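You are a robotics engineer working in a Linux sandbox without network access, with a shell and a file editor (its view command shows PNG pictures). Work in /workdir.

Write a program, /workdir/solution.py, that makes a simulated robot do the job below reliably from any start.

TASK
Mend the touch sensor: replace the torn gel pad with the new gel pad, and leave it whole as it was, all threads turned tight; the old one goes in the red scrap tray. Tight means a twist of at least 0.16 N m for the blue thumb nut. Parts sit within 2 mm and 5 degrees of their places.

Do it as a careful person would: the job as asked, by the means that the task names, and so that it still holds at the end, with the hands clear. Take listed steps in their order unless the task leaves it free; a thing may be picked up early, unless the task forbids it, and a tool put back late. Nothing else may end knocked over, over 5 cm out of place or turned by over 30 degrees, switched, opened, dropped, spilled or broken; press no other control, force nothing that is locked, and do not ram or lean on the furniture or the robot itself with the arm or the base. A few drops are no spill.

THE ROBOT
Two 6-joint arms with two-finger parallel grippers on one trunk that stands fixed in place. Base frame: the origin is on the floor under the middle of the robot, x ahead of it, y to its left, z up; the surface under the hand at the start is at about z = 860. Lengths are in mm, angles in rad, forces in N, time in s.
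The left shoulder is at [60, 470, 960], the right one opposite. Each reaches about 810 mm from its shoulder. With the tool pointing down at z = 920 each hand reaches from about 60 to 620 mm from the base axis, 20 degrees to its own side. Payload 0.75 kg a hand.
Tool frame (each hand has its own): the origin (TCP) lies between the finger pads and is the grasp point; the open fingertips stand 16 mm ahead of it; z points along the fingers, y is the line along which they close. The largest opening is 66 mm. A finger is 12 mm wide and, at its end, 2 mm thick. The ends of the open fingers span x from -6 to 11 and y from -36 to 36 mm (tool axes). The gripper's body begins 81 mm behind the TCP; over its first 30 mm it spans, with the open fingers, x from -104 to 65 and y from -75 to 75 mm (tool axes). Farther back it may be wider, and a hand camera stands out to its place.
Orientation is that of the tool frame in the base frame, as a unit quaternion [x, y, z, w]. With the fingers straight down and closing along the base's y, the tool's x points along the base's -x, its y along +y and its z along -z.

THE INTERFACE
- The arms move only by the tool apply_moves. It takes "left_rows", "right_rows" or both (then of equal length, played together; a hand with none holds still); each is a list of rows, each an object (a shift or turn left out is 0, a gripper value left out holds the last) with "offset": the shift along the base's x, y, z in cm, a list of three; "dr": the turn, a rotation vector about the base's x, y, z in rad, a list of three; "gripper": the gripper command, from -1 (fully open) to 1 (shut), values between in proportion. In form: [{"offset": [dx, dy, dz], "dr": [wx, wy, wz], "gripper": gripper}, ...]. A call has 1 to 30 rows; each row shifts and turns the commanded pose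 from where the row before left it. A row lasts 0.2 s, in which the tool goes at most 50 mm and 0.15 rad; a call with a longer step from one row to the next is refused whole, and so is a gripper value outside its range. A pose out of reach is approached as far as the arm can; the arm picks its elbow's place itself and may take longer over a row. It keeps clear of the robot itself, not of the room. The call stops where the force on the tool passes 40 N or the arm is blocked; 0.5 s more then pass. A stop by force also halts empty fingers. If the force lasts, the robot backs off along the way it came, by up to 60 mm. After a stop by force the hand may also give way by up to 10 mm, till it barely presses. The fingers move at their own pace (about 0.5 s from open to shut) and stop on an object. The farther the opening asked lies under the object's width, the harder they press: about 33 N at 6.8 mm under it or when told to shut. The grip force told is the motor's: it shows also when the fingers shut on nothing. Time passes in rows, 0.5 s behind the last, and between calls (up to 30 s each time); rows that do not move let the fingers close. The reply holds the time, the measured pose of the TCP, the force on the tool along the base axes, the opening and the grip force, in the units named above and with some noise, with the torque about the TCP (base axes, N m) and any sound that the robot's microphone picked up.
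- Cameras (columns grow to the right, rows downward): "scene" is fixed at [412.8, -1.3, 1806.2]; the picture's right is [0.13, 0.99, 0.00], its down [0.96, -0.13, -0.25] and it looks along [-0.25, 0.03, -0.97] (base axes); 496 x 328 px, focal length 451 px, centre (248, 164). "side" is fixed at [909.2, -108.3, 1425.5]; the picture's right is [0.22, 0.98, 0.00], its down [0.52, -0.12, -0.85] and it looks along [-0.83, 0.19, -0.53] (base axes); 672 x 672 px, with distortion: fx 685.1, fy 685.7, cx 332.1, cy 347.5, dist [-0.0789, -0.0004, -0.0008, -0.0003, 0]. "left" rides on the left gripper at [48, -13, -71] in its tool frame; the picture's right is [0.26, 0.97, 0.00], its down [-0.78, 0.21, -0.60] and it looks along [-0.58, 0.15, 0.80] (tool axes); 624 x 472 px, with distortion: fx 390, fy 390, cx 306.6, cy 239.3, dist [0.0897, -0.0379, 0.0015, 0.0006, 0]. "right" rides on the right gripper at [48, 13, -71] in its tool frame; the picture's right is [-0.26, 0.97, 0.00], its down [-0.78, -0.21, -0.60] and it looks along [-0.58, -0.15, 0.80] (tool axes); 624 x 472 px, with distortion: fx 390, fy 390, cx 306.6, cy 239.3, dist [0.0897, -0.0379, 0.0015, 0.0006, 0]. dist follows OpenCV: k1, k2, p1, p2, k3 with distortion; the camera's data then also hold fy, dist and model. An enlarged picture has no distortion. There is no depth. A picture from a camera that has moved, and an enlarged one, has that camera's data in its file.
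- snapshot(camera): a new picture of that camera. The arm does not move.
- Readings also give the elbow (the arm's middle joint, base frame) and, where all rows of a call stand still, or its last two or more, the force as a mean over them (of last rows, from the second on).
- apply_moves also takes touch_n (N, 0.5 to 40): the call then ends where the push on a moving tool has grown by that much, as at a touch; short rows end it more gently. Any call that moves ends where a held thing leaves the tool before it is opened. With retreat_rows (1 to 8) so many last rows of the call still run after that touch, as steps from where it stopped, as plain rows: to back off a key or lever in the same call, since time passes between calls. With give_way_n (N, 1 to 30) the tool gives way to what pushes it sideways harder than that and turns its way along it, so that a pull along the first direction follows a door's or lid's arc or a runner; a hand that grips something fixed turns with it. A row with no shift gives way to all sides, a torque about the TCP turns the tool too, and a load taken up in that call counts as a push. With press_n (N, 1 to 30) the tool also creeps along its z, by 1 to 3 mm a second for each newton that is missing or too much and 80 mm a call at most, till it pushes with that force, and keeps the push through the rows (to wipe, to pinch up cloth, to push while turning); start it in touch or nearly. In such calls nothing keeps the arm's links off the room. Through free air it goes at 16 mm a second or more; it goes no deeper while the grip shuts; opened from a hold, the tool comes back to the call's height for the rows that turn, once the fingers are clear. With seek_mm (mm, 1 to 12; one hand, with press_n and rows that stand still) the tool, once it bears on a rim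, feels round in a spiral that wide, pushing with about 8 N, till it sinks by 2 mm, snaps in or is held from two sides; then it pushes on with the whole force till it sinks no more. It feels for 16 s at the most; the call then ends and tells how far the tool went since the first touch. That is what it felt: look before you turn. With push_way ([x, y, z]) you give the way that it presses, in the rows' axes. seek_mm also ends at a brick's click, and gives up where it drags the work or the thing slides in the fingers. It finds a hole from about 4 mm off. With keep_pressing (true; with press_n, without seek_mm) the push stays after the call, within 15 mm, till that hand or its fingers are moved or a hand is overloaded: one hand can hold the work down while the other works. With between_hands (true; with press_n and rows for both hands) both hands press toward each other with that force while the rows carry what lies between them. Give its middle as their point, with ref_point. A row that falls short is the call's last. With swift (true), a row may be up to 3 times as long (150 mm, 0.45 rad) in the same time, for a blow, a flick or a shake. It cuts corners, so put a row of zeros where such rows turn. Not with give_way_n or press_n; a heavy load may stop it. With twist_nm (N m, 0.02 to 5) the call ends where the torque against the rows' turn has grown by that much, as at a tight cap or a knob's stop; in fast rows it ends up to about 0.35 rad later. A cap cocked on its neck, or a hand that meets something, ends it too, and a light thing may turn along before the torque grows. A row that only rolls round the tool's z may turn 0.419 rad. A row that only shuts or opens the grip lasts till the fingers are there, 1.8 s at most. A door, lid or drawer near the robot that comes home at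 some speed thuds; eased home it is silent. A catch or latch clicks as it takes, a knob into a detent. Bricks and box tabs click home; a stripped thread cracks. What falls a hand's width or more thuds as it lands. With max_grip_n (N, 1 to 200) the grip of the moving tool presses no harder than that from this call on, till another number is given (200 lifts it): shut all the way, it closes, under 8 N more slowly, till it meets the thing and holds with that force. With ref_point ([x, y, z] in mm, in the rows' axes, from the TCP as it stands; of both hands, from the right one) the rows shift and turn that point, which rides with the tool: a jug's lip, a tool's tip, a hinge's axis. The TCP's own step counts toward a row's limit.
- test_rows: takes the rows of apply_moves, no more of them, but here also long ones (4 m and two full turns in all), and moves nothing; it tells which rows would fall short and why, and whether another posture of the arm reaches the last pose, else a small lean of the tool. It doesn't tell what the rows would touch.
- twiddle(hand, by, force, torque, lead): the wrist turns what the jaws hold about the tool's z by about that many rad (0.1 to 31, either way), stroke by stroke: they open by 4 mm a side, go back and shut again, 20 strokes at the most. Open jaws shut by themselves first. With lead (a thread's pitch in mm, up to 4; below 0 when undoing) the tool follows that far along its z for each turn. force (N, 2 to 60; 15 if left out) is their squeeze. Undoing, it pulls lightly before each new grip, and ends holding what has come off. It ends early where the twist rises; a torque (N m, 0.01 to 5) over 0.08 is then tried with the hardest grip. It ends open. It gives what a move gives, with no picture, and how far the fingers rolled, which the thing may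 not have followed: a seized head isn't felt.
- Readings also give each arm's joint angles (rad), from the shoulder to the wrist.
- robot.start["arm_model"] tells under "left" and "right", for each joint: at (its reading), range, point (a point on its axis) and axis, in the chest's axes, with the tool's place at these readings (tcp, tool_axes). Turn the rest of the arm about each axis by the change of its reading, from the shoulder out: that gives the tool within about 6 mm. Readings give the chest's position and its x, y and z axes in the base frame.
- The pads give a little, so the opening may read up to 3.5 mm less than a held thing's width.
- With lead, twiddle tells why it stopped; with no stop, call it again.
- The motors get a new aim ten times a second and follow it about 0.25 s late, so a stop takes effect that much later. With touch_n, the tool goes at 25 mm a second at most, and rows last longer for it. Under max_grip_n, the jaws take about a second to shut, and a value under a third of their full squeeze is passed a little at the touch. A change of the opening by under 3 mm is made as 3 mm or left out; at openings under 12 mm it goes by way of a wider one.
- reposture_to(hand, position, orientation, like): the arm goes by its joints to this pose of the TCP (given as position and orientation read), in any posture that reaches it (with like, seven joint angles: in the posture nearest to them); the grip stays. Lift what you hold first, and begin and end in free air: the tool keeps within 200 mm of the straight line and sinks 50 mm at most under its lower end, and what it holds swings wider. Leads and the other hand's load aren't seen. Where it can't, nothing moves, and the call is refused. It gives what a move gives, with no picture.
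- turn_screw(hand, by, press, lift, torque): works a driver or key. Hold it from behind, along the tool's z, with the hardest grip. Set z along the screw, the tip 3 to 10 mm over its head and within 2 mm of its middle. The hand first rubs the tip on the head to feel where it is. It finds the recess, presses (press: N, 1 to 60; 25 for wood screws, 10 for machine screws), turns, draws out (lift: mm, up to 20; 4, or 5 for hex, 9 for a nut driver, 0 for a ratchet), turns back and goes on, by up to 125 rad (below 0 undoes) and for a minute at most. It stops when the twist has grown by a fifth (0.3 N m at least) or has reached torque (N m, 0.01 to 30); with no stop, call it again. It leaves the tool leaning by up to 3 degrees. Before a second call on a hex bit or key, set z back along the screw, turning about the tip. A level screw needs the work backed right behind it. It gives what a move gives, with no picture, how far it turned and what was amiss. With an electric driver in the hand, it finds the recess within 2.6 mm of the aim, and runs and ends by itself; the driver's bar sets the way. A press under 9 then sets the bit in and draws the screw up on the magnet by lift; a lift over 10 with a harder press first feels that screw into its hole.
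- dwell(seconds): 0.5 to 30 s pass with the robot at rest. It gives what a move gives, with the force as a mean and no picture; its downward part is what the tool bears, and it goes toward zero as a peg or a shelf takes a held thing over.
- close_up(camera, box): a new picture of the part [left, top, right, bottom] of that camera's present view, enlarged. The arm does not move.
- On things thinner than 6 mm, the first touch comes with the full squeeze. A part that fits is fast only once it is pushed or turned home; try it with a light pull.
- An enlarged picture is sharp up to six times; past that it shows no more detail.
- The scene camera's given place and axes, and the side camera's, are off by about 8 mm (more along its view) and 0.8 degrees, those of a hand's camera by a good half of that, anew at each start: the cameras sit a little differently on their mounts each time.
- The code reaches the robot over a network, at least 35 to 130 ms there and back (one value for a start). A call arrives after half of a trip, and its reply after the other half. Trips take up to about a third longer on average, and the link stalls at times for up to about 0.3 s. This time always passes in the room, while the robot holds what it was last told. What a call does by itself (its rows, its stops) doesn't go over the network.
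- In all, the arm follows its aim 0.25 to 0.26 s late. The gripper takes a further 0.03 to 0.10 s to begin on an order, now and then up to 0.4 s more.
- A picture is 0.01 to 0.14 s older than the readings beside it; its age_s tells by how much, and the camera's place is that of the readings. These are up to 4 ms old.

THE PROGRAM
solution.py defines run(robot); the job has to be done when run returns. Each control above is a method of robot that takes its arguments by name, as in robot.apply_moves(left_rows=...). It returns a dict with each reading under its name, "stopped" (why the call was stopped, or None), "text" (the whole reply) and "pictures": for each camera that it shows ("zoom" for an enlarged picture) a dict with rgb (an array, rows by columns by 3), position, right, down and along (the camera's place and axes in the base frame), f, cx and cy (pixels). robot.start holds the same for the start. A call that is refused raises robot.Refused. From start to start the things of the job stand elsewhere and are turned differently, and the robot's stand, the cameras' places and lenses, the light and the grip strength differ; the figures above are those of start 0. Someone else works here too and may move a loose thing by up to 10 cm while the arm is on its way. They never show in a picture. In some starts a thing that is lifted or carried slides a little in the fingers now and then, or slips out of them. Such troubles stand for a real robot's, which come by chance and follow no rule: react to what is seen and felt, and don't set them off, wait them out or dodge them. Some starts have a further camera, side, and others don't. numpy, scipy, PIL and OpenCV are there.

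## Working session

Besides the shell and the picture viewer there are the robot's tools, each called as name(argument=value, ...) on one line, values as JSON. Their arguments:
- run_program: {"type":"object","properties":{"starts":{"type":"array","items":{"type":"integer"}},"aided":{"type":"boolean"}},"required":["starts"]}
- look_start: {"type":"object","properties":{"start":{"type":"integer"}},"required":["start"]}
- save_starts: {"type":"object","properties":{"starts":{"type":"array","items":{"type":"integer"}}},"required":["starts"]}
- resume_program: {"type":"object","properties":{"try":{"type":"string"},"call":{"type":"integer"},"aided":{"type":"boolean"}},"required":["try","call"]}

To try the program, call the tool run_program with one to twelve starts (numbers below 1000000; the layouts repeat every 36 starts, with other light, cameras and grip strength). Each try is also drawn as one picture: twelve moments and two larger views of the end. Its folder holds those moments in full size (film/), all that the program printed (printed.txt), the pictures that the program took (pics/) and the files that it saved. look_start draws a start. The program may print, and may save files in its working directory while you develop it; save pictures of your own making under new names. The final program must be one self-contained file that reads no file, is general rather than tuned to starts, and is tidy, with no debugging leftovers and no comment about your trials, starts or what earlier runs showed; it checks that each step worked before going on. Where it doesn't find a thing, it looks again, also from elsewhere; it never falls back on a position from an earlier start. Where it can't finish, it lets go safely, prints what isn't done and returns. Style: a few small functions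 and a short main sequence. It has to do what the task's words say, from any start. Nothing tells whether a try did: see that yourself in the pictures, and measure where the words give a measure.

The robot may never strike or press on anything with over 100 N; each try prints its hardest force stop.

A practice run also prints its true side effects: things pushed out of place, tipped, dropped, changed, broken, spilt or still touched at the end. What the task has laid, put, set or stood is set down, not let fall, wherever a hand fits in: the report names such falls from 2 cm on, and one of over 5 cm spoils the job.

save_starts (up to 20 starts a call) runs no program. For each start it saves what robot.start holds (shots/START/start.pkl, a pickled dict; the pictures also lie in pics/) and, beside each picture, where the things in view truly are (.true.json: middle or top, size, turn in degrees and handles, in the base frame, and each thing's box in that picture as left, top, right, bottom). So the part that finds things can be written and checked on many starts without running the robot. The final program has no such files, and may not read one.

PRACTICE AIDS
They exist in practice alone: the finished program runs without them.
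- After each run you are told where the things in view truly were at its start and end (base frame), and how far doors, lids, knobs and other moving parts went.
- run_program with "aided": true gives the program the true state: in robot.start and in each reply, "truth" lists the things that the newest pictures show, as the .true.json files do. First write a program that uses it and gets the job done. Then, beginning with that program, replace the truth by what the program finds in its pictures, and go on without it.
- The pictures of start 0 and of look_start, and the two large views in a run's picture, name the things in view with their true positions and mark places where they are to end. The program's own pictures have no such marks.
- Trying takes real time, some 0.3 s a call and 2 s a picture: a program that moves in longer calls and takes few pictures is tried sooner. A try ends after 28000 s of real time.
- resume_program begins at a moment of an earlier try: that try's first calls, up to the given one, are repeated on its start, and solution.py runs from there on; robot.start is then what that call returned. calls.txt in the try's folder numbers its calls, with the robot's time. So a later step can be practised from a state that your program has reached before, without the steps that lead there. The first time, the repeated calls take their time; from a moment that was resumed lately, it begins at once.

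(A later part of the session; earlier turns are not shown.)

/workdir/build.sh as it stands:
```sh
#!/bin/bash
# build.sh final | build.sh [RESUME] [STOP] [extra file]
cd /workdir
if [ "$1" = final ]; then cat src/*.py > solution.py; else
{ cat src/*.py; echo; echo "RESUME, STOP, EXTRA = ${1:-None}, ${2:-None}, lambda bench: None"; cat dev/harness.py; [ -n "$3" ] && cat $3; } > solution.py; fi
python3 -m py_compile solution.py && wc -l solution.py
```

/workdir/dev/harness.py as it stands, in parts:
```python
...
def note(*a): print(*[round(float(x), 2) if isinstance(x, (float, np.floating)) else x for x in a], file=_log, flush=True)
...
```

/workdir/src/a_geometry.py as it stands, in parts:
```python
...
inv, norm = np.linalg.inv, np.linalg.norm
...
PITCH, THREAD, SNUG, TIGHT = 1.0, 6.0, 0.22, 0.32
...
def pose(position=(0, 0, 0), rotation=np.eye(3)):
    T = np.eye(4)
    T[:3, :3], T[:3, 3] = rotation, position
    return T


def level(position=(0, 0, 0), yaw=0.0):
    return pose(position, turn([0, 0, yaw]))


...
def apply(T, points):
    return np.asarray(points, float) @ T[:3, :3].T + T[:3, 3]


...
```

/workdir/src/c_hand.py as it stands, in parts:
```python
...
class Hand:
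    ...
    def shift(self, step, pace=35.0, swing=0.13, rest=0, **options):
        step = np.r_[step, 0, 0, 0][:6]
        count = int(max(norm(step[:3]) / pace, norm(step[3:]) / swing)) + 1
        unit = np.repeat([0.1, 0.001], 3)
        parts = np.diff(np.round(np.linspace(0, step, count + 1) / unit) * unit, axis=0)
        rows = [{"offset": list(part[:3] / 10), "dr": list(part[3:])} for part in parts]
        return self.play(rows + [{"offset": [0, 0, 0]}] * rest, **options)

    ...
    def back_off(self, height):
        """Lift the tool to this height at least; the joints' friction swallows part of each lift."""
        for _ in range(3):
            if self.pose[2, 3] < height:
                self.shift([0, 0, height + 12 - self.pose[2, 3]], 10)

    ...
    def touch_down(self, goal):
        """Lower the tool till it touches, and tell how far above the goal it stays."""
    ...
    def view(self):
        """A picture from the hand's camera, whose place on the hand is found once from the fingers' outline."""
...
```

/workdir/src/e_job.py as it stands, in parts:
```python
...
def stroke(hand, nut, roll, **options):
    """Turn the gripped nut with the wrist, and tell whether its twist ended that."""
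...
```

View /workdir/t.png

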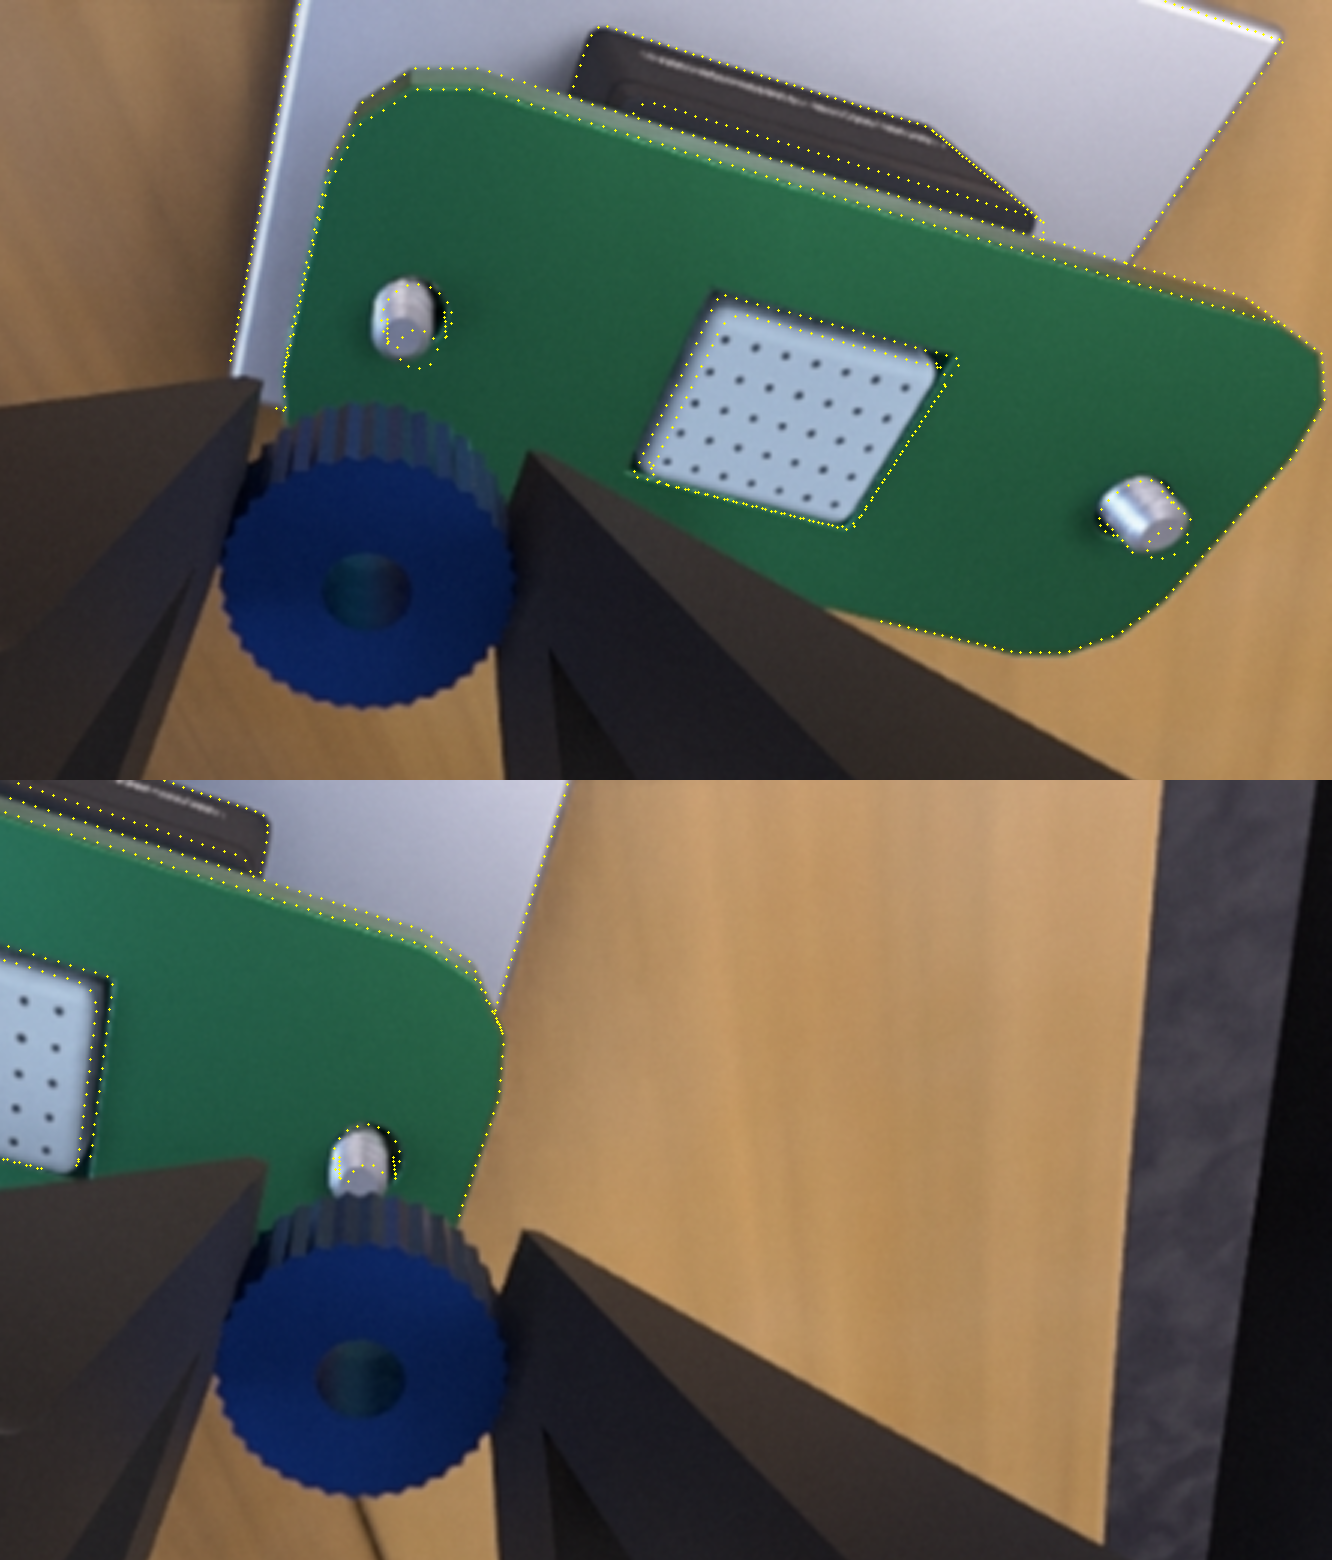

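```bash
cd /workdir && cat > dev/x_seek.py <<'EOF'
_offer = offer
def offer(bench, part, entry):
    goal = _offer(bench, part, entry)
    if part in bench.nuts:
        bench.hand.touch_down(goal); bench.hand.shift([0, 0, 0], press_n=6, seek_mm=2.5); bench.hand.view()
        note('   truth', *[f"{t['name'][:9]} {t['centre']} {t['yaw']} {t['tilt']};" for t in bench.robot.truth if t['name'] in ('sensor body', 'blue thumb nut')])
    return goal
def run_down(bench): raise SystemError('enough')
EOF
./build.sh '("034_start124",7)' None dev/x_seek.py
```

```text
1316 solution.py
```

resume_program(try="runs/034_start124", call=587, aided=true)

```text
start 124: the program ran to its end; ended at 953 s after 93 calls; force stops 1, the hardest at 43 N; side effects: none; picture: runs/035_start124/film.png
truly, at the start (base frame, mm): sensor body middle [429.0, 95.0, 900.0], turned -28.0 degrees; gel pad middle [484.0, 238.0, 873.0], turned -79.0 degrees; bezel middle [429.0, 95.0, 930.0], turned -28.0 degrees; blue thumb nut middle [391.0, 116.0, 940.0], turned -28.0 degrees; blue thumb nut middle [467.0, 75.0, 940.0], turned -28.0 degrees; torn gel pad middle [429.0, 95.0, 923.0], turned -28.0 degrees; red scrap tray top [411.0, -77.0, 864.0], turned -77.0 degrees; scrap tray middle [411.0, -77.0, 873.0], turned -77.0 degrees; ink pad middle [590.0, 290.0, 866.0], turned -94.0 degrees; kitchen scale tare button middle [557.0, -92.0, 879.0], slid to -0.0 (shut 0.0, open 2.0); stapler arm middle [601.0, 480.0, 901.0], turned to -0.0 degrees (shut 0.0, open 9.0); rubber stamp middle [590.0, 150.0, 899.0], turned -82.0 degrees; stapler middle [600.0, 480.0, 876.0], turned -15.0 degrees; kitchen scale middle [645.0, -40.0, 869.0], turned -92.0 degrees; mug middle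 [750.0, 330.0, 907.0], turned 110.0 degrees
truly, at the end (base frame, mm): sensor body middle [406.0, 151.0, 900.0], turned -34.0 degrees; gel pad middle [406.0, 152.0, 923.0], turned -34.0 degrees; bezel middle [406.0, 152.0, 930.0], turned -34.0 degrees; blue thumb nut middle [371.0, 175.0, 946.0], turned 130.0 degrees; blue thumb nut middle [442.0, 127.0, 945.0], turned 128.0 degrees; torn gel pad middle [407.0, -66.0, 881.0], turned 120.0 degrees; red scrap tray top [411.0, -78.0, 864.0], turned -77.0 degrees; rubber stamp middle [590.0, 150.0, 899.0], turned -82.0 degrees; ink pad middle [590.0, 290.0, 866.0], turned -94.0 degrees; scrap tray middle [411.0, -78.0, 873.0], turned -77.0 degrees; spray trigger middle [543.0, -612.0, 1060.0], turned to -0.0 degrees (shut 0.0, open 17.0); kitchen scale tare button middle [557.0, -92.0, 879.0], slid to -0.0 (shut 0.0, open 2.0); spray head middle [543.0, -636.0, 988.0], turned -90.0 degrees; kitchen scale middle [645.0, -40.0, 869.0], turned -92.0 degrees; pen pot middle [745.0, 160.0, 909.0], turned -90.0 degrees; stapler arm middle [601.0, 480.0, 901.0], turned to -0.0 degrees (shut 0.0, open 9.0)
truly, parts that move: kitchen scale tare button slides from 0 (shut) to 2 (open) mm: -0 at the start, -0 to -0 on the way, -0 at the end; stapler arm turns from 0 (shut) to 9 (open) degrees: -0 at the start, -0 to -0 on the way, -0 at the end; label printer switch turns from -10 (shut) to 10 (open) degrees: -10 at the start, -10 to -10 on the way, -10 at the end; spray trigger turns from 0 (shut) to 17 (open) degrees: -0 at the start, -0 to -0 on the way, -0 at the end
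Traceback (most recent call last):
  File "solution.py", line 1303, in run
    if not attempt(bench, *step): print('Not done:', name); break
           ~~~~~~~^^^^^^^^^^^^^^
  File "solution.py", line 1153, in attempt
    step(bench, *things)
    ~~~~^^^^^^^^^^^^^^^^
  File "solution.py", line 1046, in screw_on
    run_down(bench)
    ~~~~~~~~^^^^^^^
  File "solution.py", line 1316, in run_down
    def run_down(bench): raise SystemError('enough')
                         ^^^^^^^^^^^^^^^^^^^^^^^^^^^
SystemError: enough
```

```bash
cd /workdir && grep -nE "^!!|seek_mm|touch_down|stroke|truth" runs/035_start124/log.txt | sed -E 's/(gel pad|bezel|torn gel) [^;]*;//g' | cut -c1-400
```

```text
7:   truth sensor bo [404.0, 145.0, 900.0] -33.0 0;   blue thum [354.0, 303.0, 866.0] -63.0 0; blue thum [399.0, 274.0, 866.0] -50.0 0; 
13:   truth sensor bo [404.0, 145.0, 900.0] -33.0 0;   blue thum [354.0, 303.0, 866.0] -63.0 0; blue thum [399.0, 274.0, 866.0] -50.0 0; 
25:   truth sensor bo [404.0, 145.0, 900.0] -33.0 0;   blue thum [354.0, 303.0, 866.0] -63.0 0; blue thum [447.0, 148.0, 996.0] -139.0 2; 
29:   truth sensor bo [404.0, 145.0, 900.0] -33.0 0;   blue thum [354.0, 303.0, 866.0] -63.0 0; blue thum [442.0, 122.0, 978.0] 42.0 2; 
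34:   truth sensor bo [404.0, 145.0, 900.0] -33.0 0;   blue thum [354.0, 303.0, 866.0] -63.0 0; blue thum [438.0, 122.0, 960.0] 41.0 2; 
39:  620 t848 l touch_down<offer<start_nut d[  0.    0.  -22.7] r[0. 0. 0.] {'touch_n': 5} -> p[435.9 115.6  84.4] z[1.9 1.5] q1.82 f[ 0.  -1.2  1.9] tz-0.02 w19.8 g32.9 stops so far: 1, the hardest at 43 N | stopped in row 5 (left hand): the force on the tool changed by as much as was asked; the commanded pose now lies on the row's line, as far along as the tool got
40:  621 t865 l offer<start_nut<screw_on d[0. 0. 0.] r[0. 0. 0.] {'press_n': 6, 'seek_mm': 2.5} -> p[435.8 117.6  83. ] z[2.1 1.6] q1.81 f[ 3.4 -2.3 10.8] tz-0.04 w19.8 g33.3 the left tool went since the first touch: [-0.1, 2.0, -1.2] | stops so far: 1, the hardest at 43 N
41:   truth sensor bo [404.0, 147.0, 900.0] -32.0 0; blue thum [354.0, 303.0, 866.0] -63.0 0; blue thum [440.0, 124.0, 946.0] 31.0 0;
42:  623 t867 l touch_down<start_nut<screw_on d[  0.    0.  -13.5] r[0. 0. 0.] {'touch_n': 5} -> p[435.4 117.9  83.3] z[2.6 1. ] q1.82 f[-4.3  5.  -1. ] tz0.02 w19.8 g33.0 stops so far: 1, the hardest at 43 N | stopped in row 5 (left hand): the force on the tool changed by as much as was asked; the commanded pose now lies on the row's line, as far along as the tool got
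43:  624 t872 l roll<stroke<start_nut d[ 0.  0. -5.] r[   8.4   -6.1 -267.3]  -> p[445.  123.   82.4] z[0.1 0.4] q-2.86 f[ 4.6 -1.1 -0.6] tz0.04 w19.8 g32.9 stops so far: 1, the hardest at 43 N
50:   truth sensor bo [407.0, 151.0, 900.0] -34.0 0;   blue thum [354.0, 303.0, 866.0] -63.0 0; blue thum [443.0, 127.0, 945.0] 128.0 0; 
56:   truth sensor bo [407.0, 151.0, 900.0] -34.0 0;   blue thum [354.0, 303.0, 866.0] -63.0 0; blue thum [443.0, 127.0, 945.0] 128.0 0; 
62:   truth sensor bo [407.0, 151.0, 900.0] -34.0 0;   blue thum [354.0, 303.0, 866.0] -63.0 0; blue thum [443.0, 127.0, 945.0] 128.0 0; 
75:   truth sensor bo [407.0, 151.0, 900.0] -34.0 0;   blue thum [448.0, 153.0, 999.0] -155.0 0; blue thum [443.0, 127.0, 945.0] 128.0 0; 
79:   truth sensor bo [407.0, 151.0, 900.0] -34.0 0;   blue thum [370.0, 175.0, 977.0] 25.0 1; blue thum [443.0, 127.0, 945.0] 128.0 0; 
87:   truth sensor bo [407.0, 151.0, 900.0] -34.0 0;   blue thum [371.0, 176.0, 962.0] 23.0 1; blue thum [443.0, 127.0, 945.0] 128.0 0; 
93:  667 t919 l touch_down<offer<start_nut d[  0.    0.  -21.7] r[0. 0. 0.] {'touch_n': 5} -> p[369.4 172.   84. ] z[-1.2 -4.7] q1.72 f[-2.9  2.7  0.1] tz0.02 w20.2 g33.0 stops so far: 1, the hardest at 43 N | stopped in row 4 (left hand): the force on the tool changed by as much as was asked; the commanded pose now lies on the row's line, as far along as the tool got
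94:  668 t937 l offer<start_nut<screw_on d[0. 0. 0.] r[0. 0. 0.] {'press_n': 6, 'seek_mm': 2.5} -> p[369.3 171.3  84.1] z[-0.8 -4.7] q1.72 f[ 4.4 -2.2  7.4] tz0.01 w19.8 g32.7 the left tool went since the first touch: [-0.7, -0.2, 0.0] | stops so far: 1, the hardest at 43 N
95:   truth sensor bo [407.0, 151.0, 900.0] -34.0 0; blue thum [371.0, 175.0, 946.0] 27.0 1; blue thum [443.0, 127.0, 945.0] 128.0 0;
96:  670 t938 l touch_down<start_nut<screw_on d[  0.    0.  -17.4] r[0. 0. 0.] {'touch_n': 5} -> p[368.9 171.8  84. ] z[-0.2 -5.2] q1.73 f[-0.8  0.3 -2.1] tz0.00 w19.8 g33.1 stops so far: 1, the hardest at 43 N | stopped in row 4 (left hand): the force on the tool changed by as much as was asked; the commanded pose now lies on the row's line, as far along as the tool got
97:  671 t943 l roll<stroke<start_nut d[ 0.  0. -5.] r[   0.3  -19.  -261.9]  -> p[371.9 171.8  82.9] z[ 1.1 -3. ] q-2.80 f[ 3.3 -2.3  6.2] tz-0.01 w19.8 g33.4 stops so far: 1, the hardest at 43 N
104:   truth sensor bo [406.0, 151.0, 900.0] -34.0 0;   blue thum [371.0, 175.0, 946.0] 130.0 0; blue thum [442.0, 127.0, 945.0] 128.0 0; 
109:   truth sensor bo [406.0, 151.0, 900.0] -34.0 0;   blue thum [371.0, 175.0, 946.0] 130.0 0; blue thum [442.0, 127.0, 945.0] 128.0 0; 
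110:!! Traceback (most recent call last):
```

```bash
cd /workdir && grep "=== STEP 7" runs/034_start144/log.txt && cat > dev/x_seek.py <<'EOF'
def screw_on(bench):
    hand, nut = bench.hand, bench.nuts[0]
    for k, (r, a) in enumerate([(0, 0), (2, 0), (2, 90), (2, 180), (2, 270), (3, 45), (3, 135), (3, 225), (3, 315), (1, 0), (1, 180), (0, 0)]):
        nut.turns = THREAD
        nut.seat = (-43 + r * np.cos(np.radians(a)), r * np.sin(np.radians(a)), 74)
        goal = offer(bench, nut, 1)
        nut.seat = (-43, 0, 74)
        def tr():
            hand.view(); T = bench.robot.truth
            s = [t for t in T if t['name'] == 'sensor body'][0]; n = max((t for t in T if t['name'] == 'blue thumb nut'), key=lambda t: t['centre'][2])
            return apply(inv(level(s['centre'], np.radians(s['yaw']))), n['centre']) + [0, 0, 40], n['tilt'], s['centre'][:2]
        g0 = hand.touch_down(goal); t0 = tr()
        hand.shift([0, 0, 0], press_n=6, seek_mm=3); txt = hand.reply['text']; t = hand.reply['t']
        g1 = hand.pose[2, 3] - goal[2, 3]; t1 = tr()
        w = hand.wound
        with suppress(Mishap): stroke(hand, nut, -2.85, swing=0.2, step=(0, 0, -5))
        t2 = tr()
        note('RESULT', r, a, g0, *t0, '| seek', g1, *t1, '| turned', *t2)
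        with suppress(Mishap): stroke(hand, nut, 2.85, swing=0.3)
        with suppress(Mishap): hand.back_off(hand.pose[2, 3] + 20)
        note('RESULT    lifted', *tr(), hand.opening)
EOF
./build.sh '("034_start144",7)' 8 dev/x_seek.py
```

```text
=== STEP 7 screw the nuts on tight (call 492)
1329 solution.py
```

resume_program(try="runs/034_start144", call=492, aided=true)

```text
start 144: the program ran to its end; ended at 3642 s after 1855 calls; force stops 1, the hardest at 40 N; side effects: none; picture: runs/036_start144/film.png
truly, at the start (base frame, mm): sensor body middle [323.0, 59.0, 900.0], turned -112.0 degrees; gel pad middle [405.0, 241.0, 873.0], turned -85.0 degrees; bezel middle [323.0, 59.0, 930.0], turned -112.0 degrees; blue thumb nut middle [338.0, 99.0, 940.0], turned -112.0 degrees; blue thumb nut middle [307.0, 19.0, 940.0], turned -112.0 degrees; torn gel pad middle [323.0, 59.0, 923.0], turned -112.0 degrees; red scrap tray top [298.0, -195.0, 864.0], turned -63.0 degrees; scrap tray middle [298.0, -195.0, 873.0], turned -63.0 degrees; kitchen scale tare button middle [507.0, -142.0, 879.0], slid to -0.0 (shut 0.0, open 2.0); rubber stamp middle [540.0, 100.0, 899.0], turned -82.0 degrees; ink pad middle [540.0, 240.0, 866.0], turned -94.0 degrees; kitchen scale middle [595.0, -90.0, 869.0], turned -92.0 degrees; stapler arm middle [551.0, 430.0, 901.0], turned to -0.0 degrees (shut 0.0, open 9.0); stapler middle [550.0, 430.0, 876.0], turned -15.0 degrees; pen pot middle [695.0, 110.0, 909.0], turned -90.0 degrees
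truly, at the end (base frame, mm): sensor body middle [206.0, 112.0, 899.0], turned 137.0 degrees; gel pad middle [202.0, 111.0, 922.0], turned -43.0 degrees; bezel middle [202.0, 111.0, 929.0], turned 137.0 degrees; blue thumb nut middle [336.0, 195.0, 866.0], turned 162.0 degrees; blue thumb nut middle [294.0, 227.0, 866.0], turned -109.0 degrees; torn gel pad middle [297.0, -192.0, 877.0], turned -121.0 degrees; red scrap tray top [298.0, -195.0, 864.0], turned -63.0 degrees; spray trigger middle [493.0, -662.0, 1060.0], turned to -0.0 degrees (shut 0.0, open 17.0); spray head middle [493.0, -686.0, 988.0], turned -90.0 degrees; spray bottle middle [493.0, -700.0, 959.0], turned -90.0 degrees; scrap tray middle [298.0, -195.0, 873.0], turned -63.0 degrees; stapler middle [550.0, 430.0, 876.0], turned -15.0 degrees; ink pad middle [540.0, 240.0, 866.0], turned -94.0 degrees
truly, parts that move: kitchen scale tare button slides from 0 (shut) to 2 (open) mm: -0 at the start, -0 to -0 on the way, -0 at the end; stapler arm turns from 0 (shut) to 9 (open) degrees: -0 at the start, -0 to -0 on the way, -0 at the end; spray trigger turns from 0 (shut) to 17 (open) degrees: -0 at the start, -0 to -0 on the way, -0 at the end
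Trouble: the nut has slid in the fingers
Trouble: the nut has slid in the fingers
Trouble: the nut has slid in the fingers
Trouble: the nut has slid in the fingers
Trouble: the nut has slid in the fingers
Trouble: the nut has slid in the fingers
Trouble: the nut has slid in the fingers
Trouble: the nut has slid in the fingers
Trouble: the nut has slid in the fingers
Trouble: the nut has slid in the fingers
Not done: screw the nuts on tight
```

```bash
cd /workdir && grep -E "^!!|RESULT" runs/036_start144/log.txt | cut -c1-260; grep seek_mm runs/036_start144/log.txt | sed -E 's/.*-> //' | cut -c1-220
```

```text
RESULT 0 0 -0.64 [42.7  0.3 87. ] 0 [322.0, 56.0] | seek -1.44 [42.7  0.3 86. ] 1 [317.0, 54.0] | turned [42.7  0.3 85. ] 0 [317.0, 54.0]
RESULT    lifted [ 34.3  11.  110. ] 1 [317.0, 54.0] 19.6
RESULT 2 0 -0.48 [42.7  0.3 86. ] 0 [318.0, 54.0] | seek -1.78 [43.5 -0.  86. ] 0 [316.0, 55.0] | turned [43.5 -0.  86. ] 0 [316.0, 55.0]
RESULT    lifted [ 33.5   5.5 119. ] 1 [316.0, 55.0] 19.6
!! Trouble: the nut has slid in the fingers
RESULT 0 0 0.78 [44.9  1.7 87. ] 2 [316.0, 55.0] | seek -1.02 [42.5 -0.4 86. ] 0 [316.0, 54.0] | turned [42.5 -0.4 86. ] 0 [316.0, 54.0]
RESULT    lifted [ 43.3   2.4 116. ] 7 [315.0, 54.0] 19.6
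RESULT 2 0 -0.87 [43.1  0.1 86. ] 0 [315.0, 54.0] | seek -0.87 [42.5  0.3 86. ] 1 [313.0, 54.0] | turned [42.5  0.3 86. ] 0 [313.0, 54.0]
RESULT    lifted [ 27.4  12.2 117. ] 2 [313.0, 54.0] 19.6
RESULT 2 90 -0.35 [42.5  0.3 86. ] 0 [313.0, 54.0] | seek -0.45 [42.5  0.3 86. ] 0 [310.0, 55.0] | turned [42.5  0.3 85. ] 0 [310.0, 55.0]
RESULT    lifted [ 37.5   7.9 108. ] 3 [310.0, 55.0] 19.6
RESULT 2 180 0.35 [45.2  1.7 87. ] 1 [310.0, 55.0] | seek -0.65 [42.5  0.3 86. ] 0 [309.0, 55.0] | turned [43.4  0.8 86. ] 0 [309.0, 55.0]
RESULT    lifted [ 43.4   0.8 115. ] 2 [309.0, 55.0] 19.6
RESULT 2 270 -0.49 [42.   3.4 87. ] 1 [309.0, 55.0] | seek -2.49 [42.5  0.3 86. ] 0 [306.0, 55.0] | turned [43.4  0.8 85. ] 0 [306.0, 55.0]
RESULT    lifted [ 32.6   9.6 121. ] 2 [306.0, 55.0] 19.6
RESULT 3 45 -1.35 [43.  -0.6 86. ] 0 [306.0, 55.0] | seek -1.95 [43.8 -0.6 86. ] 0 [301.0, 57.0] | turned [43.8 -0.6 86. ] 0 [301.0, 57.0]
RESULT    lifted [ 43.5   1.6 118. ] 1 [301.0, 57.0] 19.6
RESULT 3 135 -0.16 [45.2 -0.9 87. ] 1 [301.0, 57.0] | seek -1.96 [42.4 -0.3 86. ] 0 [301.0, 56.0] | turned [42.4 -0.3 86. ] 0 [301.0, 56.0]
RESULT    lifted [ 43.   -1.2 117. ] 2 [301.0, 56.0] 19.6
!! Trouble: the nut has slid in the fingers
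RESULT 0 0 -2.28 [42.4 -0.3 86. ] 0 [301.0, 56.0] | seek -2.88 [42.8 -0.3 86. ] 0 [298.0, 57.0] | turned [42.8 -0.3 86. ] 0 [298.0, 57.0]
RESULT    lifted [ 30.8   5.7 120. ] 2 [298.0, 57.0] 19.6
RESULT 2 0 -1.73 [42.8 -0.3 87. ] 0 [297.0, 57.0] | seek -2.03 [42.5  0.6 86. ] 0 [292.0, 58.0] | turned [42.5  0.6 86. ] 0 [292.0, 58.0]
RESULT    lifted [ 43.2  -0.1 116. ] 2 [292.0, 58.0] 19.6
RESULT 2 90 -2.08 [41.8 -0.1 86. ] 0 [292.0, 58.0] | seek -2.48 [42.4 -0.  86. ] 1 [290.0, 59.0] | turned [43.1 -0.7 86. ] 0 [290.0, 59.0]
RESULT    lifted [ 32.5   2.8 117. ] 3 [290.0, 59.0] 19.6
RESULT 2 180 0.8 [44.5  0.7 89. ] 1 [290.0, 59.0] | seek -2.2 [43.1 -0.7 86. ] 0 [290.0, 59.0] | turned [43.1 -0.7 86. ] 0 [290.0, 59.0]
RESULT    lifted [ 43.8  -0.  111. ] 4 [290.0, 59.0] 19.6
RESULT 2 270 0.7 [43.8  2.8 88. ] 1 [290.0, 59.0] | seek -0.7 [43.1  0.  86. ] 0 [289.0, 59.0] | turned [43.1  0.  85. ] 0 [289.0, 59.0]
RESULT    lifted [ 43.8   2.2 113. ] 3 [289.0, 59.0] 19.6
RESULT 3 45 0.59 [41.  -0.7 87. ] 0 [289.0, 59.0] | seek -1.21 [42.4  0.1 86. ] 0 [288.0, 59.0] | turned [42.4  0.1 86. ] 0 [288.0, 59.0]
RESULT    lifted [ 43.1   0.8 110. ] 3 [288.0, 59.0] 19.6
RESULT 3 135 -3.04 [43.2 -0.6 86. ] 0 [288.0, 59.0] | seek -3.74 [42.6  0.2 86. ] 0 [283.0, 60.0] | turned [42.6  0.2 86. ] 0 [283.0, 60.0]
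RESULT    lifted [ 32.3   3.4 107. ] 3 [283.0, 60.0] 19.6
!! Trouble: the nut has slid in the fingers
RESULT 0 0 -2.73 [43.4 -0.4 86. ] 0 [283.0, 61.0] | seek -3.43 [42.4  0.3 86. ] 0 [278.0, 62.0] | turned [42.4 -0.4 86. ] 0 [278.0, 62.0]
RESULT    lifted [ 43.8  -0.2 117. ] 1 [278.0, 62.0] 19.6
RESULT 2 0 -1.12 [39.7 -0.9 87. ] 1 [278.0, 62.0] | seek -2.42 [43.3 -0.2 86. ] 0 [278.0, 62.0] | turned [43.3 -0.2 86. ] 0 [278.0, 62.0]
RESULT    lifted [ 44.1  -4.4 116. ] 2 [277.0, 62.0] 19.6
RESULT 2 90 -1.12 [42.4  0.3 86. ] 0 [277.0, 62.0] | seek -1.62 [43.   0.6 86. ] 0 [274.0, 64.0] | turned [43.   0.6 86. ] 0 [274.0, 64.0]
RESULT    lifted [ 46.6   0.8 116. ] 2 [274.0, 64.0] 19.6
RESULT 2 180 1.38 [43.  -0.2 88. ] 1 [273.0, 64.0] | seek -1.12 [42.9 -0.9 86. ] 0 [268.0, 63.0] | turned [42.9 -0.9 86. ] 0 [268.0, 63.0]
RESULT    lifted [ 30.6   3.6 116. ] 0 [268.0, 63.0] 19.9
RESULT 2 270 -0.36 [43.1  3.5 88. ] 0 [268.0, 63.0] | seek -1.96 [42.9 -0.2 86. ] 0 [268.0, 63.0] | turned [42.9 -0.2 85. ] 0 [268.0, 63.0]
RESULT    lifted [ 43.5   2.9 107. ] 1 [268.0, 63.0] 19.9
RESULT 3 45 -0.3 [39.8  0.3 87. ] 1 [268.0, 63.0] | seek -1.8 [42.9 -0.2 86. ] 0 [268.0, 63.0] | turned [42.9 -0.2 85. ] 0 [268.0, 63.0]
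RESULT    lifted [ 43.5   5.2 116. ] 1 [268.0, 63.0] 19.9
RESULT 3 135 -1.33 [42.9 -0.2 86. ] 0 [268.0, 63.0] | seek -2.13 [43.9  0.2 86. ] 0 [265.0, 65.0] | turned [43.  -0.2 85. ] 0 [265.0, 65.0]
RESULT    lifted [ 35.7   4.8 117. ] 1 [265.0, 64.0] 19.9
!! Trouble: the nut has slid in the fingers
RESULT 0 0 -0.79 [42.5  0.4 86. ] 0 [264.0, 64.0] | seek -0.89 [43.5  0.8 86. ] 1 [261.0, 66.0] | turned [43.5  0.8 85. ] 0 [261.0, 66.0]
RESULT    lifted [ 43.7   3.9 116. ] 2 [261.0, 66.0] 19.6
RESULT 2 0 1.13 [41.4  3.8 88. ] 10 [261.0, 66.0] | seek -1.27 [43.1 -0.1 86. ] 0 [261.0, 65.0] | turned [42.7 -1.1 86. ] 0 [261.0, 65.0]
RESULT    lifted [ 43.3  -1.6 119. ] 2 [260.0, 66.0] 19.6
RESULT 2 90 -1.84 [43.1  0.6 86. ] 0 [260.0, 66.0] | seek -2.14 [42.4  0.2 86. ] 1 [258.0, 67.0] | turned [42.4  0.2 86. ] 0 [258.0, 67.0]
RESULT    lifted [ 38.   -2.9 115. ] 3 [257.0, 68.0] 19.6
RESULT 2 180 -0.96 [43.3  3.8 88. ] 1 [257.0, 68.0] | seek -2.36 [43.  -0.3 86. ] 0 [257.0, 68.0] | turned [43.  -0.3 86. ] 0 [257.0, 68.0]
RESULT    lifted [ 43.7  -1.6 107. ] 5 [257.0, 68.0] 19.6
RESULT 2 270 -0.73 [42.3  4.1 87. ] 0 [257.0, 68.0] | seek -1.93 [42.7 -0.5 86. ] 0 [257.0, 68.0] | turned [42.7 -0.5 86. ] 0 [257.0, 68.0]
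RESULT    lifted [ 43.    0.4 117. ] 0 [257.0, 68.0] 19.6
RESULT 3 45 -0.25 [39.6 -0.6 88. ] 1 [257.0, 68.0] | seek -0.25 [40.4  2.3 87. ] 1 [257.0, 68.0] | turned [42.4 -0.7 86. ] 0 [257.0, 66.0]
RESULT    lifted [ 41.9  -1.9 116. ] 3 [257.0, 67.0] 19.6
RESULT 3 135 -2.27 [43.7  0.7 86. ] 0 [257.0, 67.0] | seek -2.67 [43.2  0.3 86. ] 0 [254.0, 68.0] | turned [43.2  0.3 86. ] 0 [254.0, 68.0]
RESULT    lifted [ 34.7  -0.8 116. ] 2 [254.0, 68.0] 19.6
RESULT 3 225 -1.54 [44.1  4.2 88. ] 0 [254.0, 68.0] | seek -1.74 [45.3  0.8 87. ] 1 [254.0, 68.0] | turned [43.   0.1 86. ] 0 [253.0, 68.0]
RESULT    lifted [ 43.4  -2.3 115. ] 1 [253.0, 68.0] 19.6
RESULT 3 315 -0.27 [40.2  2.4 88. ] 1 [253.0, 68.0] | seek -2.07 [42.6 -0.4 86. ] 0 [252.0, 67.0] | turned [42.6 -0.4 86. ] 0 [252.0, 67.0]
RESULT    lifted [ 42.8   0.6 108. ] 1 [252.0, 67.0] 19.6
RESULT 1 0 -2.54 [42.8  0.6 86. ] 0 [252.0, 68.0] | seek -2.94 [43.4 -0.  86. ] 0 [251.0, 69.0] | turned [43.4 -0.  86. ] 0 [251.0, 69.0]
RESULT    lifted [ 34.8  -3.9 116. ] 3 [251.0, 69.0] 19.6
!! Trouble: the nut has slid in the fingers
RESULT 0 0 -2.49 [43.3 -1.  86. ] 0 [251.0, 69.0] | seek -2.39 [43.2 -0.5 86. ] 1 [249.0, 72.0] | turned [43.3  0.5 86. ] 0 [249.0, 72.0]
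RESULT    lifted [ 41.   -2.3 115. ] 3 [249.0, 72.0] 19.6
RESULT 2 0 0.3 [39.3  0.9 88. ] 3 [249.0, 72.0] | seek 0.1 [42.  -2.4 87. ] 3 [249.0, 72.0] | turned [39.7 -5.2 87. ] 2 [249.0, 72.0]
RESULT    lifted [ 49.5  -7.2 116. ] 5 [249.0, 72.0] 19.6
RESULT 2 90 -1.45 [43.2 -0.5 86. ] 0 [249.0, 72.0] | seek -1.95 [43.  -0.3 86. ] 0 [247.0, 74.0] | turned [43.  -0.3 86. ] 0 [247.0, 74.0]
RESULT    lifted [ 38.8  -4.  115. ] 3 [247.0, 74.0] 19.6
RESULT 2 180 -0.8 [43.  -0.3 86. ] 0 [247.0, 74.0] | seek -2.5 [44.  -0.8 85. ] 1 [245.0, 77.0] | turned [44.  -0.8 84. ] 1 [245.0, 77.0]
RESULT    lifted [ 43.9  -4.8 116. ] 2 [245.0, 76.0] 19.6
RESULT 2 270 -0.99 [42.1  3.3 86. ] 2 [245.0, 76.0] | seek -1.79 [40.1  3.3 86. ] 2 [244.0, 77.0] | turned [46.1  4.2 86. ] 1 [244.0, 77.0]
RESULT    lifted [ 42.8  -5.  110. ] 2 [244.0, 74.0] 19.6
RESULT 3 45 -1.2 [39.9 -2.8 87. ] 2 [244.0, 74.0] | seek -2.4 [38.  -1.7 85. ] 2 [243.0, 75.0] | turned [42.  -0.9 86. ] 3 [243.0, 75.0]
RESULT    lifted [ 44.5  -8.1 114. ] 7 [244.0, 74.0] 19.6
RESULT 3 135 -1.94 [43.9 -3.1 86. ] 7 [243.0, 74.0] | seek -5.54 [44.  -0.3 85. ] 1 [241.0, 75.0] | turned [45.  0. 85.] 1 [240.0, 77.0]
RESULT    lifted [ 44.1  -1.5 115. ] 2 [239.0, 78.0] 19.6
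RESULT 3 225 1.3 [44.  -1.2 86. ] 1 [238.0, 78.0] | seek -0.9 [44.1  0.1 85. ] 2 [233.0, 82.0] | turned [44.4  0.2 83. ] 2 [229.0, 82.0]
RESULT    lifted [ 49.8   0.5 116. ] 3 [226.0, 84.0] 19.6
!! Trouble: the nut has slid in the fingers
RESULT 0 0 -0.51 [46.5  1.9 86. ] 6 [226.0, 84.0] | seek -2.01 [44.9  1.1 85. ] 2 [224.0, 85.0] | turned [44.1  0.7 84. ] 2 [223.0, 86.0]
RESULT    lifted [ 44.8  -3.8 116. ] 3 [223.0, 87.0] 19.6
RESULT 2 0 -0.69 [44.4  0.5 84. ] 2 [222.0, 87.0] | seek -1.59 [45.2  0.8 84. ] 3 [219.0, 91.0] | turned [44.6 -0.5 83. ] 2 [219.0, 91.0]
RESULT    lifted [ 45.7  -1.8 115. ] 5 [218.0, 93.0] 19.6
RESULT 2 90 -0.64 [44.9  0.9 85. ] 4 [217.0, 93.0] | seek -1.94 [44.8  1.  84. ] 3 [214.0, 97.0] | turned [45.2  0.1 83. ] 3 [214.0, 97.0]
RESULT    lifted [ 45.6  -2.2 116. ] 6 [214.0, 98.0] 19.6
RESULT 2 180 -0.7 [48.3  3.5 85. ] 5 [214.0, 98.0] | seek -1.9 [44.7  0.3 84. ] 3 [213.0, 99.0] | turned [44.3 -0.2 84. ] 1 [215.0, 100.0]
RESULT    lifted [ 38.8  -8.2 116. ] 4 [215.0, 101.0] 19.6
RESULT 2 270 -0.55 [46.1  6.7 85. ] 4 [215.0, 101.0] | seek -3.35 [45.6  2.5 83. ] 4 [212.0, 103.0] | turned [46.1  1.7 81. ] 5 [211.0, 102.0]
RESULT    lifted [ 47.    1.4 114. ] 9 [212.0, 102.0] 19.6
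!! Trouble: the nut has slid in the fingers
RESULT 0 0 -0.57 [47.3  2.8 85. ] 4 [212.0, 102.0] | seek -1.97 [44.7  2.  84. ] 3 [212.0, 102.0] | turned [44.7  2.  83. ] 3 [212.0, 102.0]
RESULT    lifted [ 45.8  -0.5 106. ] 6 [211.0, 102.0] 19.6
RESULT 2 0 0.26 [44.6  3.5 85. ] 6 [211.0, 102.0] | seek -1.84 [44.9  1.4 83. ] 4 [209.0, 103.0] | turned [44.9  1.4 83. ] 4 [209.0, 103.0]
RESULT    lifted [ 38.   -8.1 116. ] 6 [210.0, 104.0] 19.6
!! Trouble: the nut has slid in the fingers
RESULT 0 0 -0.45 [47.4  6.6 85. ] 8 [210.0, 104.0] | seek -4.35 [47.1  3.3 82. ] 6 [206.0, 105.0] | turned [46.8  2.7 81. ] 6 [206.0, 105.0]
RESULT    lifted [ 45.1  -3.9 115. ] 5 [207.0, 109.0] 19.6
!! Trouble: the nut has slid in the fingers
RESULT 0 0 -0.52 [48.1  6.4 84. ] 8 [207.0, 109.0] | seek -2.52 [46.8  4.  83. ] 6 [206.0, 112.0] | turned [45.4  2.7 82. ] 5 [206.0, 112.0]
RESULT    lifted [ 42.2  -7.1 115. ] 4 [206.0, 112.0] 19.9
!! Trouble: the nut has slid in the fingers
!! Not done: screw the nuts on tight
p[307.   11.9  81. ] z[6.1 3.6] q0.70 f[-5.6  6.6  3. ] tz0.02 w19.9 g33.5 the left tool went since the first touch: [-4.4, -1.2, -0.2]
p[303.5  14.   77.8] z[4.7 2.3] q0.72 f[-3.   0.5  4.3] tz-0.02 w19.6 g33.3 the left tool went since the first touch: [-4.3, 2.1, -1.1]
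p[306.7  11.2  81.6] z[0.4 5. ] q0.65 f[ 1.3 -0.4  5.8] tz-0.04 w21.3 g33.4 the left tool went since the first touch: [-0.1, 2.0, -1.3] | stopped in row 1 (left hand): it sank and bears again, or is held from two sides; 
p[301.5  13.9  80.2] z[1.3 1.8] q0.64 f[-4.4 -0.9 11.6] tz-0.03 w19.6 g33.2 the left tool went since the first touch: [-3.0, 1.4, 0.0]
p[295.5  15.3  77.5] z[2.8 2.5] q0.65 f[-7.2  9.   2.3] tz0.03 w19.6 g32.8 the left tool went since the first touch: [-5.2, 2.1, -0.2]
p[294.7  15.   81.9] z[2.8 1.5] q0.61 f[-2.7  6.  -2.5] tz-0.03 w19.6 g32.8 the left tool went since the first touch: [-1.2, 3.0, -1.2] | stops so far: 1, the hardest at 40 N | stopped in row 1 (left hand): the force on 
p[290.7  15.7  80.8] z[1.7 2. ] q0.58 f[-3.1 -1.5 14. ] tz-0.03 w19.9 g32.9 the left tool went since the first touch: [-7.4, 1.3, -1.8] | stops so far: 1, the hardest at 40 N
p[281.4  19.5  78.6] z[3.1 2.4] q0.55 f[-0.9  1.5 15.1] tz0.02 w19.6 g32.9 the left tool went since the first touch: [-7.8, 3.4, -0.6] | stops so far: 1, the hardest at 40 N
p[280.7  19.1  77.5] z[2.9 2.9] q0.50 f[-1.5  3.2 -0.4] tz-0.04 w19.6 g33.5 the left tool went since the first touch: [1.5, 0.8, -1.7] | stops so far: 1, the hardest at 40 N | stopped in row 1 (left hand): it sank and be
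p[277.2  21.6  81.8] z[3.1 0.5] q0.45 f[-5.7  3.6 10. ] tz-0.03 w19.6 g33.0 the left tool went since the first touch: [-4.2, 2.2, -0.5] | stops so far: 1, the hardest at 40 N
p[268.7  24.5  83.3] z[4.  0.9] q0.47 f[ 0.2  2.6 12.8] tz0.02 w19.6 g33.3 the left tool went since the first touch: [-8.0, 3.0, -0.1] | stops so far: 1, the hardest at 40 N
p[264.9  27.5  81.9] z[2.7 0.6] q0.38 f[-2.6 -1.5 11.3] tz0.02 w19.6 g33.0 the left tool went since the first touch: [-3.8, 2.9, 0.0] | stops so far: 1, the hardest at 40 N
p[264.2  27.1  80.7] z[2.3 1.8] q0.33 f[-1.9  3.1 -0.7] tz-0.02 w19.6 g32.3 the left tool went since the first touch: [-0.5, 3.7, -1.3] | stops so far: 1, the hardest at 40 N | stopped in row 1 (left hand): it sank and b
p[264.2  26.9  80.3] z[2.4 1.6] q0.34 f[-0.8  0.7 -1.9] tz0.02 w19.9 g32.9 the left tool went since the first touch: [-1.8, 2.2, -1.4] | stops so far: 1, the hardest at 40 N | stopped in row 1 (left hand): it sank and be
p[262.   27.7  79.5] z[2.9 1.7] q0.32 f[-0.9  1.5  3.3] tz-0.03 w19.6 g32.8 the left tool went since the first touch: [-2.6, -1.5, -1.6] | stops so far: 1, the hardest at 40 N | stopped in row 1 (left hand): it sank and 
p[254.6  32.1  78.3] z[2.2 1.5] q0.24 f[-3.8  0.7  9.4] tz-0.04 w19.6 g32.8 the left tool went since the first touch: [-6.4, 3.2, -0.6] | stops so far: 1, the hardest at 40 N
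p[247.2  37.   80.5] z[4.2 0.8] q0.22 f[-0.7  3.   6.5] tz-0.01 w19.6 g33.3 the left tool went since the first touch: [-6.5, 3.9, -0.7] | stops so far: 1, the hardest at 40 N
p[246.1  37.7  79.9] z[ 4.4 -0.6] q0.19 f[1.  0.5 4.2] tz0.00 w19.6 g32.9 the left tool went since the first touch: [-3.4, -1.0, -1.3] | stops so far: 1, the hardest at 40 N
p[241.3  41.1  84.4] z[4.8 0.3] q0.15 f[-1.2  5.2  6.4] tz-0.01 w19.6 g32.4 the left tool went since the first touch: [-4.9, 3.5, -0.6] | stops so far: 1, the hardest at 40 N
p[236.1  40.2  82.3] z[4.1 0. ] q0.11 f[-2.4 -3.2 10.8] tz0.03 w19.9 g32.7 the left tool went since the first touch: [-5.8, 0.8, -0.3] | stops so far: 1, the hardest at 40 N
p[235.7  40.3  81.4] z[ 4.  -0.5] q0.11 f[-0.9  0.4 -2.1] tz0.01 w19.9 g33.3 the left tool went since the first touch: [-1.9, 2.9, -1.4] | stops so far: 1, the hardest at 40 N | stopped in row 1 (left hand): it sank and 
p[235.9  39.9  81. ] z[3.6 0.1] q0.09 f[-0.9  3.  10.2] tz0.05 w19.9 g33.1 the left tool went since the first touch: [-2.9, -1.5, -1.4] | stops so far: 1, the hardest at 40 N
p[231.5  44.6  79.7] z[ 3.2 -0.6] q0.05 f[-4.8  7.9  8.3] tz0.05 w19.9 g32.7 the left tool went since the first touch: [-4.4, 4.7, -0.4] | stops so far: 1, the hardest at 40 N
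p[226.5  46.5  83. ] z[4.5 1.5] q0.07 f[-1.2  2.8  6. ] tz-0.03 w19.9 g32.9 the left tool went since the first touch: [-4.7, 4.4, 0.0] | stops so far: 1, the hardest at 40 N
p[224.9  49.9  81.8] z[ 4.3 -0.8] q0.01 f[ 0.4 -3.2 -2.6] tz0.03 w19.6 g33.3 the left tool went since the first touch: [-2.3, 1.4, -2.2] | stops so far: 1, the hardest at 40 N | stopped in row 1 (left hand): it sank and 
p[222.5  54.2  81.1] z[ 2.9 -0.8] q-0.00 f[-1.1 -0.7 11.9] tz0.02 w19.6 g32.9 the left tool went since the first touch: [-2.7, 3.6, 0.0] | stops so far: 1, the hardest at 40 N
p[221.6  54.3  79.4] z[2.3 1.8] q-0.10 f[-0.5  0.7  1.5] tz-0.01 w19.6 g33.2 the left tool went since the first touch: [-1.3, 2.4, -1.6] | stops so far: 1, the hardest at 40 N | stopped in row 1 (left hand): it sank and 
p[220.9  54.5  80.4] z[ 3.6 -0. ] q-0.07 f[ 1.  -2.4 -3. ] tz0.05 w19.6 g33.1 the left tool went since the first touch: [-1.7, 3.3, -1.4] | stops so far: 1, the hardest at 40 N | stopped in row 1 (left hand): it sank and
p[223.9  52.6  81.4] z[ 3.7 -0.7] q-0.11 f[ 2.7 -8.   9.1] tz0.02 w19.6 g33.5 the left tool went since the first touch: [-0.3, -2.2, 0.0] | stops so far: 1, the hardest at 40 N
p[217.4  57.1  78.4] z[2.7 0.4] q-0.14 f[-4.2  3.4  3.4] tz0.03 w19.6 g33.3 the left tool went since the first touch: [-3.2, 2.9, -0.4] | stops so far: 1, the hardest at 40 N
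p[214.8  55.9  78.8] z[ 3.4 -0. ] q-0.15 f[ 1.2 -6.9  8.1] tz-0.01 w19.6 g33.1 the left tool went since the first touch: [-2.4, 3.2, 0.0] | stops so far: 1, the hardest at 40 N
p[214.9  58.8  77.2] z[ 3.9 -0.5] q-0.17 f[-0.2  1.9  1.2] tz-0.03 w19.6 g33.1 the left tool went since the first touch: [-4.1, 1.8, -1.7] | stops so far: 1, the hardest at 40 N | stopped in row 1 (left hand): it sank an
p[213.1  63.3  77.1] z[ 3.3 -3.3] q-0.24 f[-4.4  5.2  7.8] tz0.02 w19.6 g33.0 the left tool went since the first touch: [-1.6, 3.0, -0.5] | stops so far: 1, the hardest at 40 N
p[211.5  67.   84.2] z[ 2.7 -2.5] q-0.25 f[-1.9 -0.5 11.3] tz0.03 w19.6 g32.8 the left tool went since the first touch: [-2.1, 4.8, 0.0] | stops so far: 1, the hardest at 40 N
p[212.2  69.4  80.6] z[ 2.8 -0.1] q-0.26 f[ 5.2 -7.7  7.9] tz0.02 w19.6 g33.0 the left tool went since the first touch: [-2.7, 2.8, -0.2] | stops so far: 1, the hardest at 40 N
p[209.5  71.6  81.5] z[1.5 0.4] q-0.36 f[-2.7  2.1  7.1] tz0.10 w19.9 g33.1 the left tool went since the first touch: [-1.8, 4.0, -0.4] | stops so far: 1, the hardest at 40 N
p[206.5  77.3  78.9] z[1.8 0.3] q-0.37 f[-2.5  6.   9.5] tz0.03 w19.9 g32.9 the left tool went since the first touch: [-3.0, 5.9, -1.3] | stops so far: 1, the hardest at 40 N
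p[209.1  72.5  79. ] z[1.6 0.7] q-0.40 f[0.5 1.3 5.1] tz0.00 w19.6 g32.9 the left tool went since the first touch: [0.1, 0.5, -0.7] | stops so far: 1, the hardest at 40 N
p[209.7  74.   79.5] z[ 2.  -1.8] q-0.33 f[ 1.8 -1.6 12.1] tz-0.04 w19.6 g33.1 the left tool went since the first touch: [0.2, 0.0, -1.0] | stops so far: 1, the hardest at 40 N
p[202.1  74.1  77.8] z[ 2.2 -1.5] q-0.36 f[ 3.  -9.1  7.4] tz0.03 w19.9 g32.7 the left tool went since the first touch: [-2.3, 0.2, -3.6] | stops so far: 1, the hardest at 40 N
p[194.2  85.3  75.5] z[ 3.9 -0.8] q-0.38 f[  6.6 -10.8   8.6] tz-0.09 w19.6 g33.0 the left tool went since the first touch: [-4.8, 6.2, -0.9] | stops so far: 1, the hardest at 40 N
p[185.8  92.8  78.8] z[8.  4.2] q2.66 f[  1.4 -10.9   6.6] tz0.03 w19.9 g32.4 the left tool went since the first touch: [0.8, 2.2, -1.4] | stops so far: 1, the hardest at 40 N
p[181.3 103.   76.9] z[7.9 4.3] q2.57 f[ 0.9 -4.7  3.7] tz-0.19 w19.6 g32.9 the left tool went since the first touch: [-3.1, 7.5, -0.9] | stops so far: 1, the hardest at 40 N
p[178.5 112.6  78.1] z[9.4 6.5] q2.49 f[-1.3 -1.   5.8] tz-0.17 w19.6 g32.3 the left tool went since the first touch: [-1.3, 6.4, -0.6] | stops so far: 1, the hardest at 40 N
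p[178.9 117.9  79.1] z[6.4 4. ] q2.36 f[-5.  -4.1  7. ] tz-0.01 w19.6 g32.8 the left tool went since the first touch: [3.9, 2.3, -1.0] | stops so far: 1, the hardest at 40 N
p[178.2 123.3  75.4] z[8.1 5.2] q2.35 f[-0.5  5.1  8.2] tz-0.05 w19.6 g33.2 the left tool went since the first touch: [-0.9, 4.3, -2.7] | stops so far: 1, the hardest at 40 N
p[178.4 123.   81.7] z[8.3 4.1] q2.30 f[-0.2  0.   3.5] tz0.00 w19.6 g33.0 the left tool went since the first touch: [2.3, -0.6, -1.3] | stops so far: 1, the hardest at 40 N | stopped in row 1 (left hand): it sank and be
p[175.9 125.6  78.9] z[9.5 2.1] q2.32 f[-6.3  3.2  7.3] tz-0.03 w19.9 g33.1 the left tool went since the first touch: [-0.3, 5.0, -2.0] | stops so far: 1, the hardest at 40 N
p[169.7 127.6  73.1] z[ 9.2 -3.3] q2.28 f[-3.5 -8.4  7.8] tz0.03 w19.9 g33.2 the left tool went since the first touch: [-1.9, 4.2, -3.6] | stops so far: 1, the hardest at 40 N
p[174.3 139.8  75.9] z[ 9.2 -2.2] q2.18 f[-6.5  2.4  5.8] tz-0.03 w19.9 g33.7 the left tool went since the first touch: [2.5, 5.3, -1.7] | stops so far: 1, the hardest at 40 N
```

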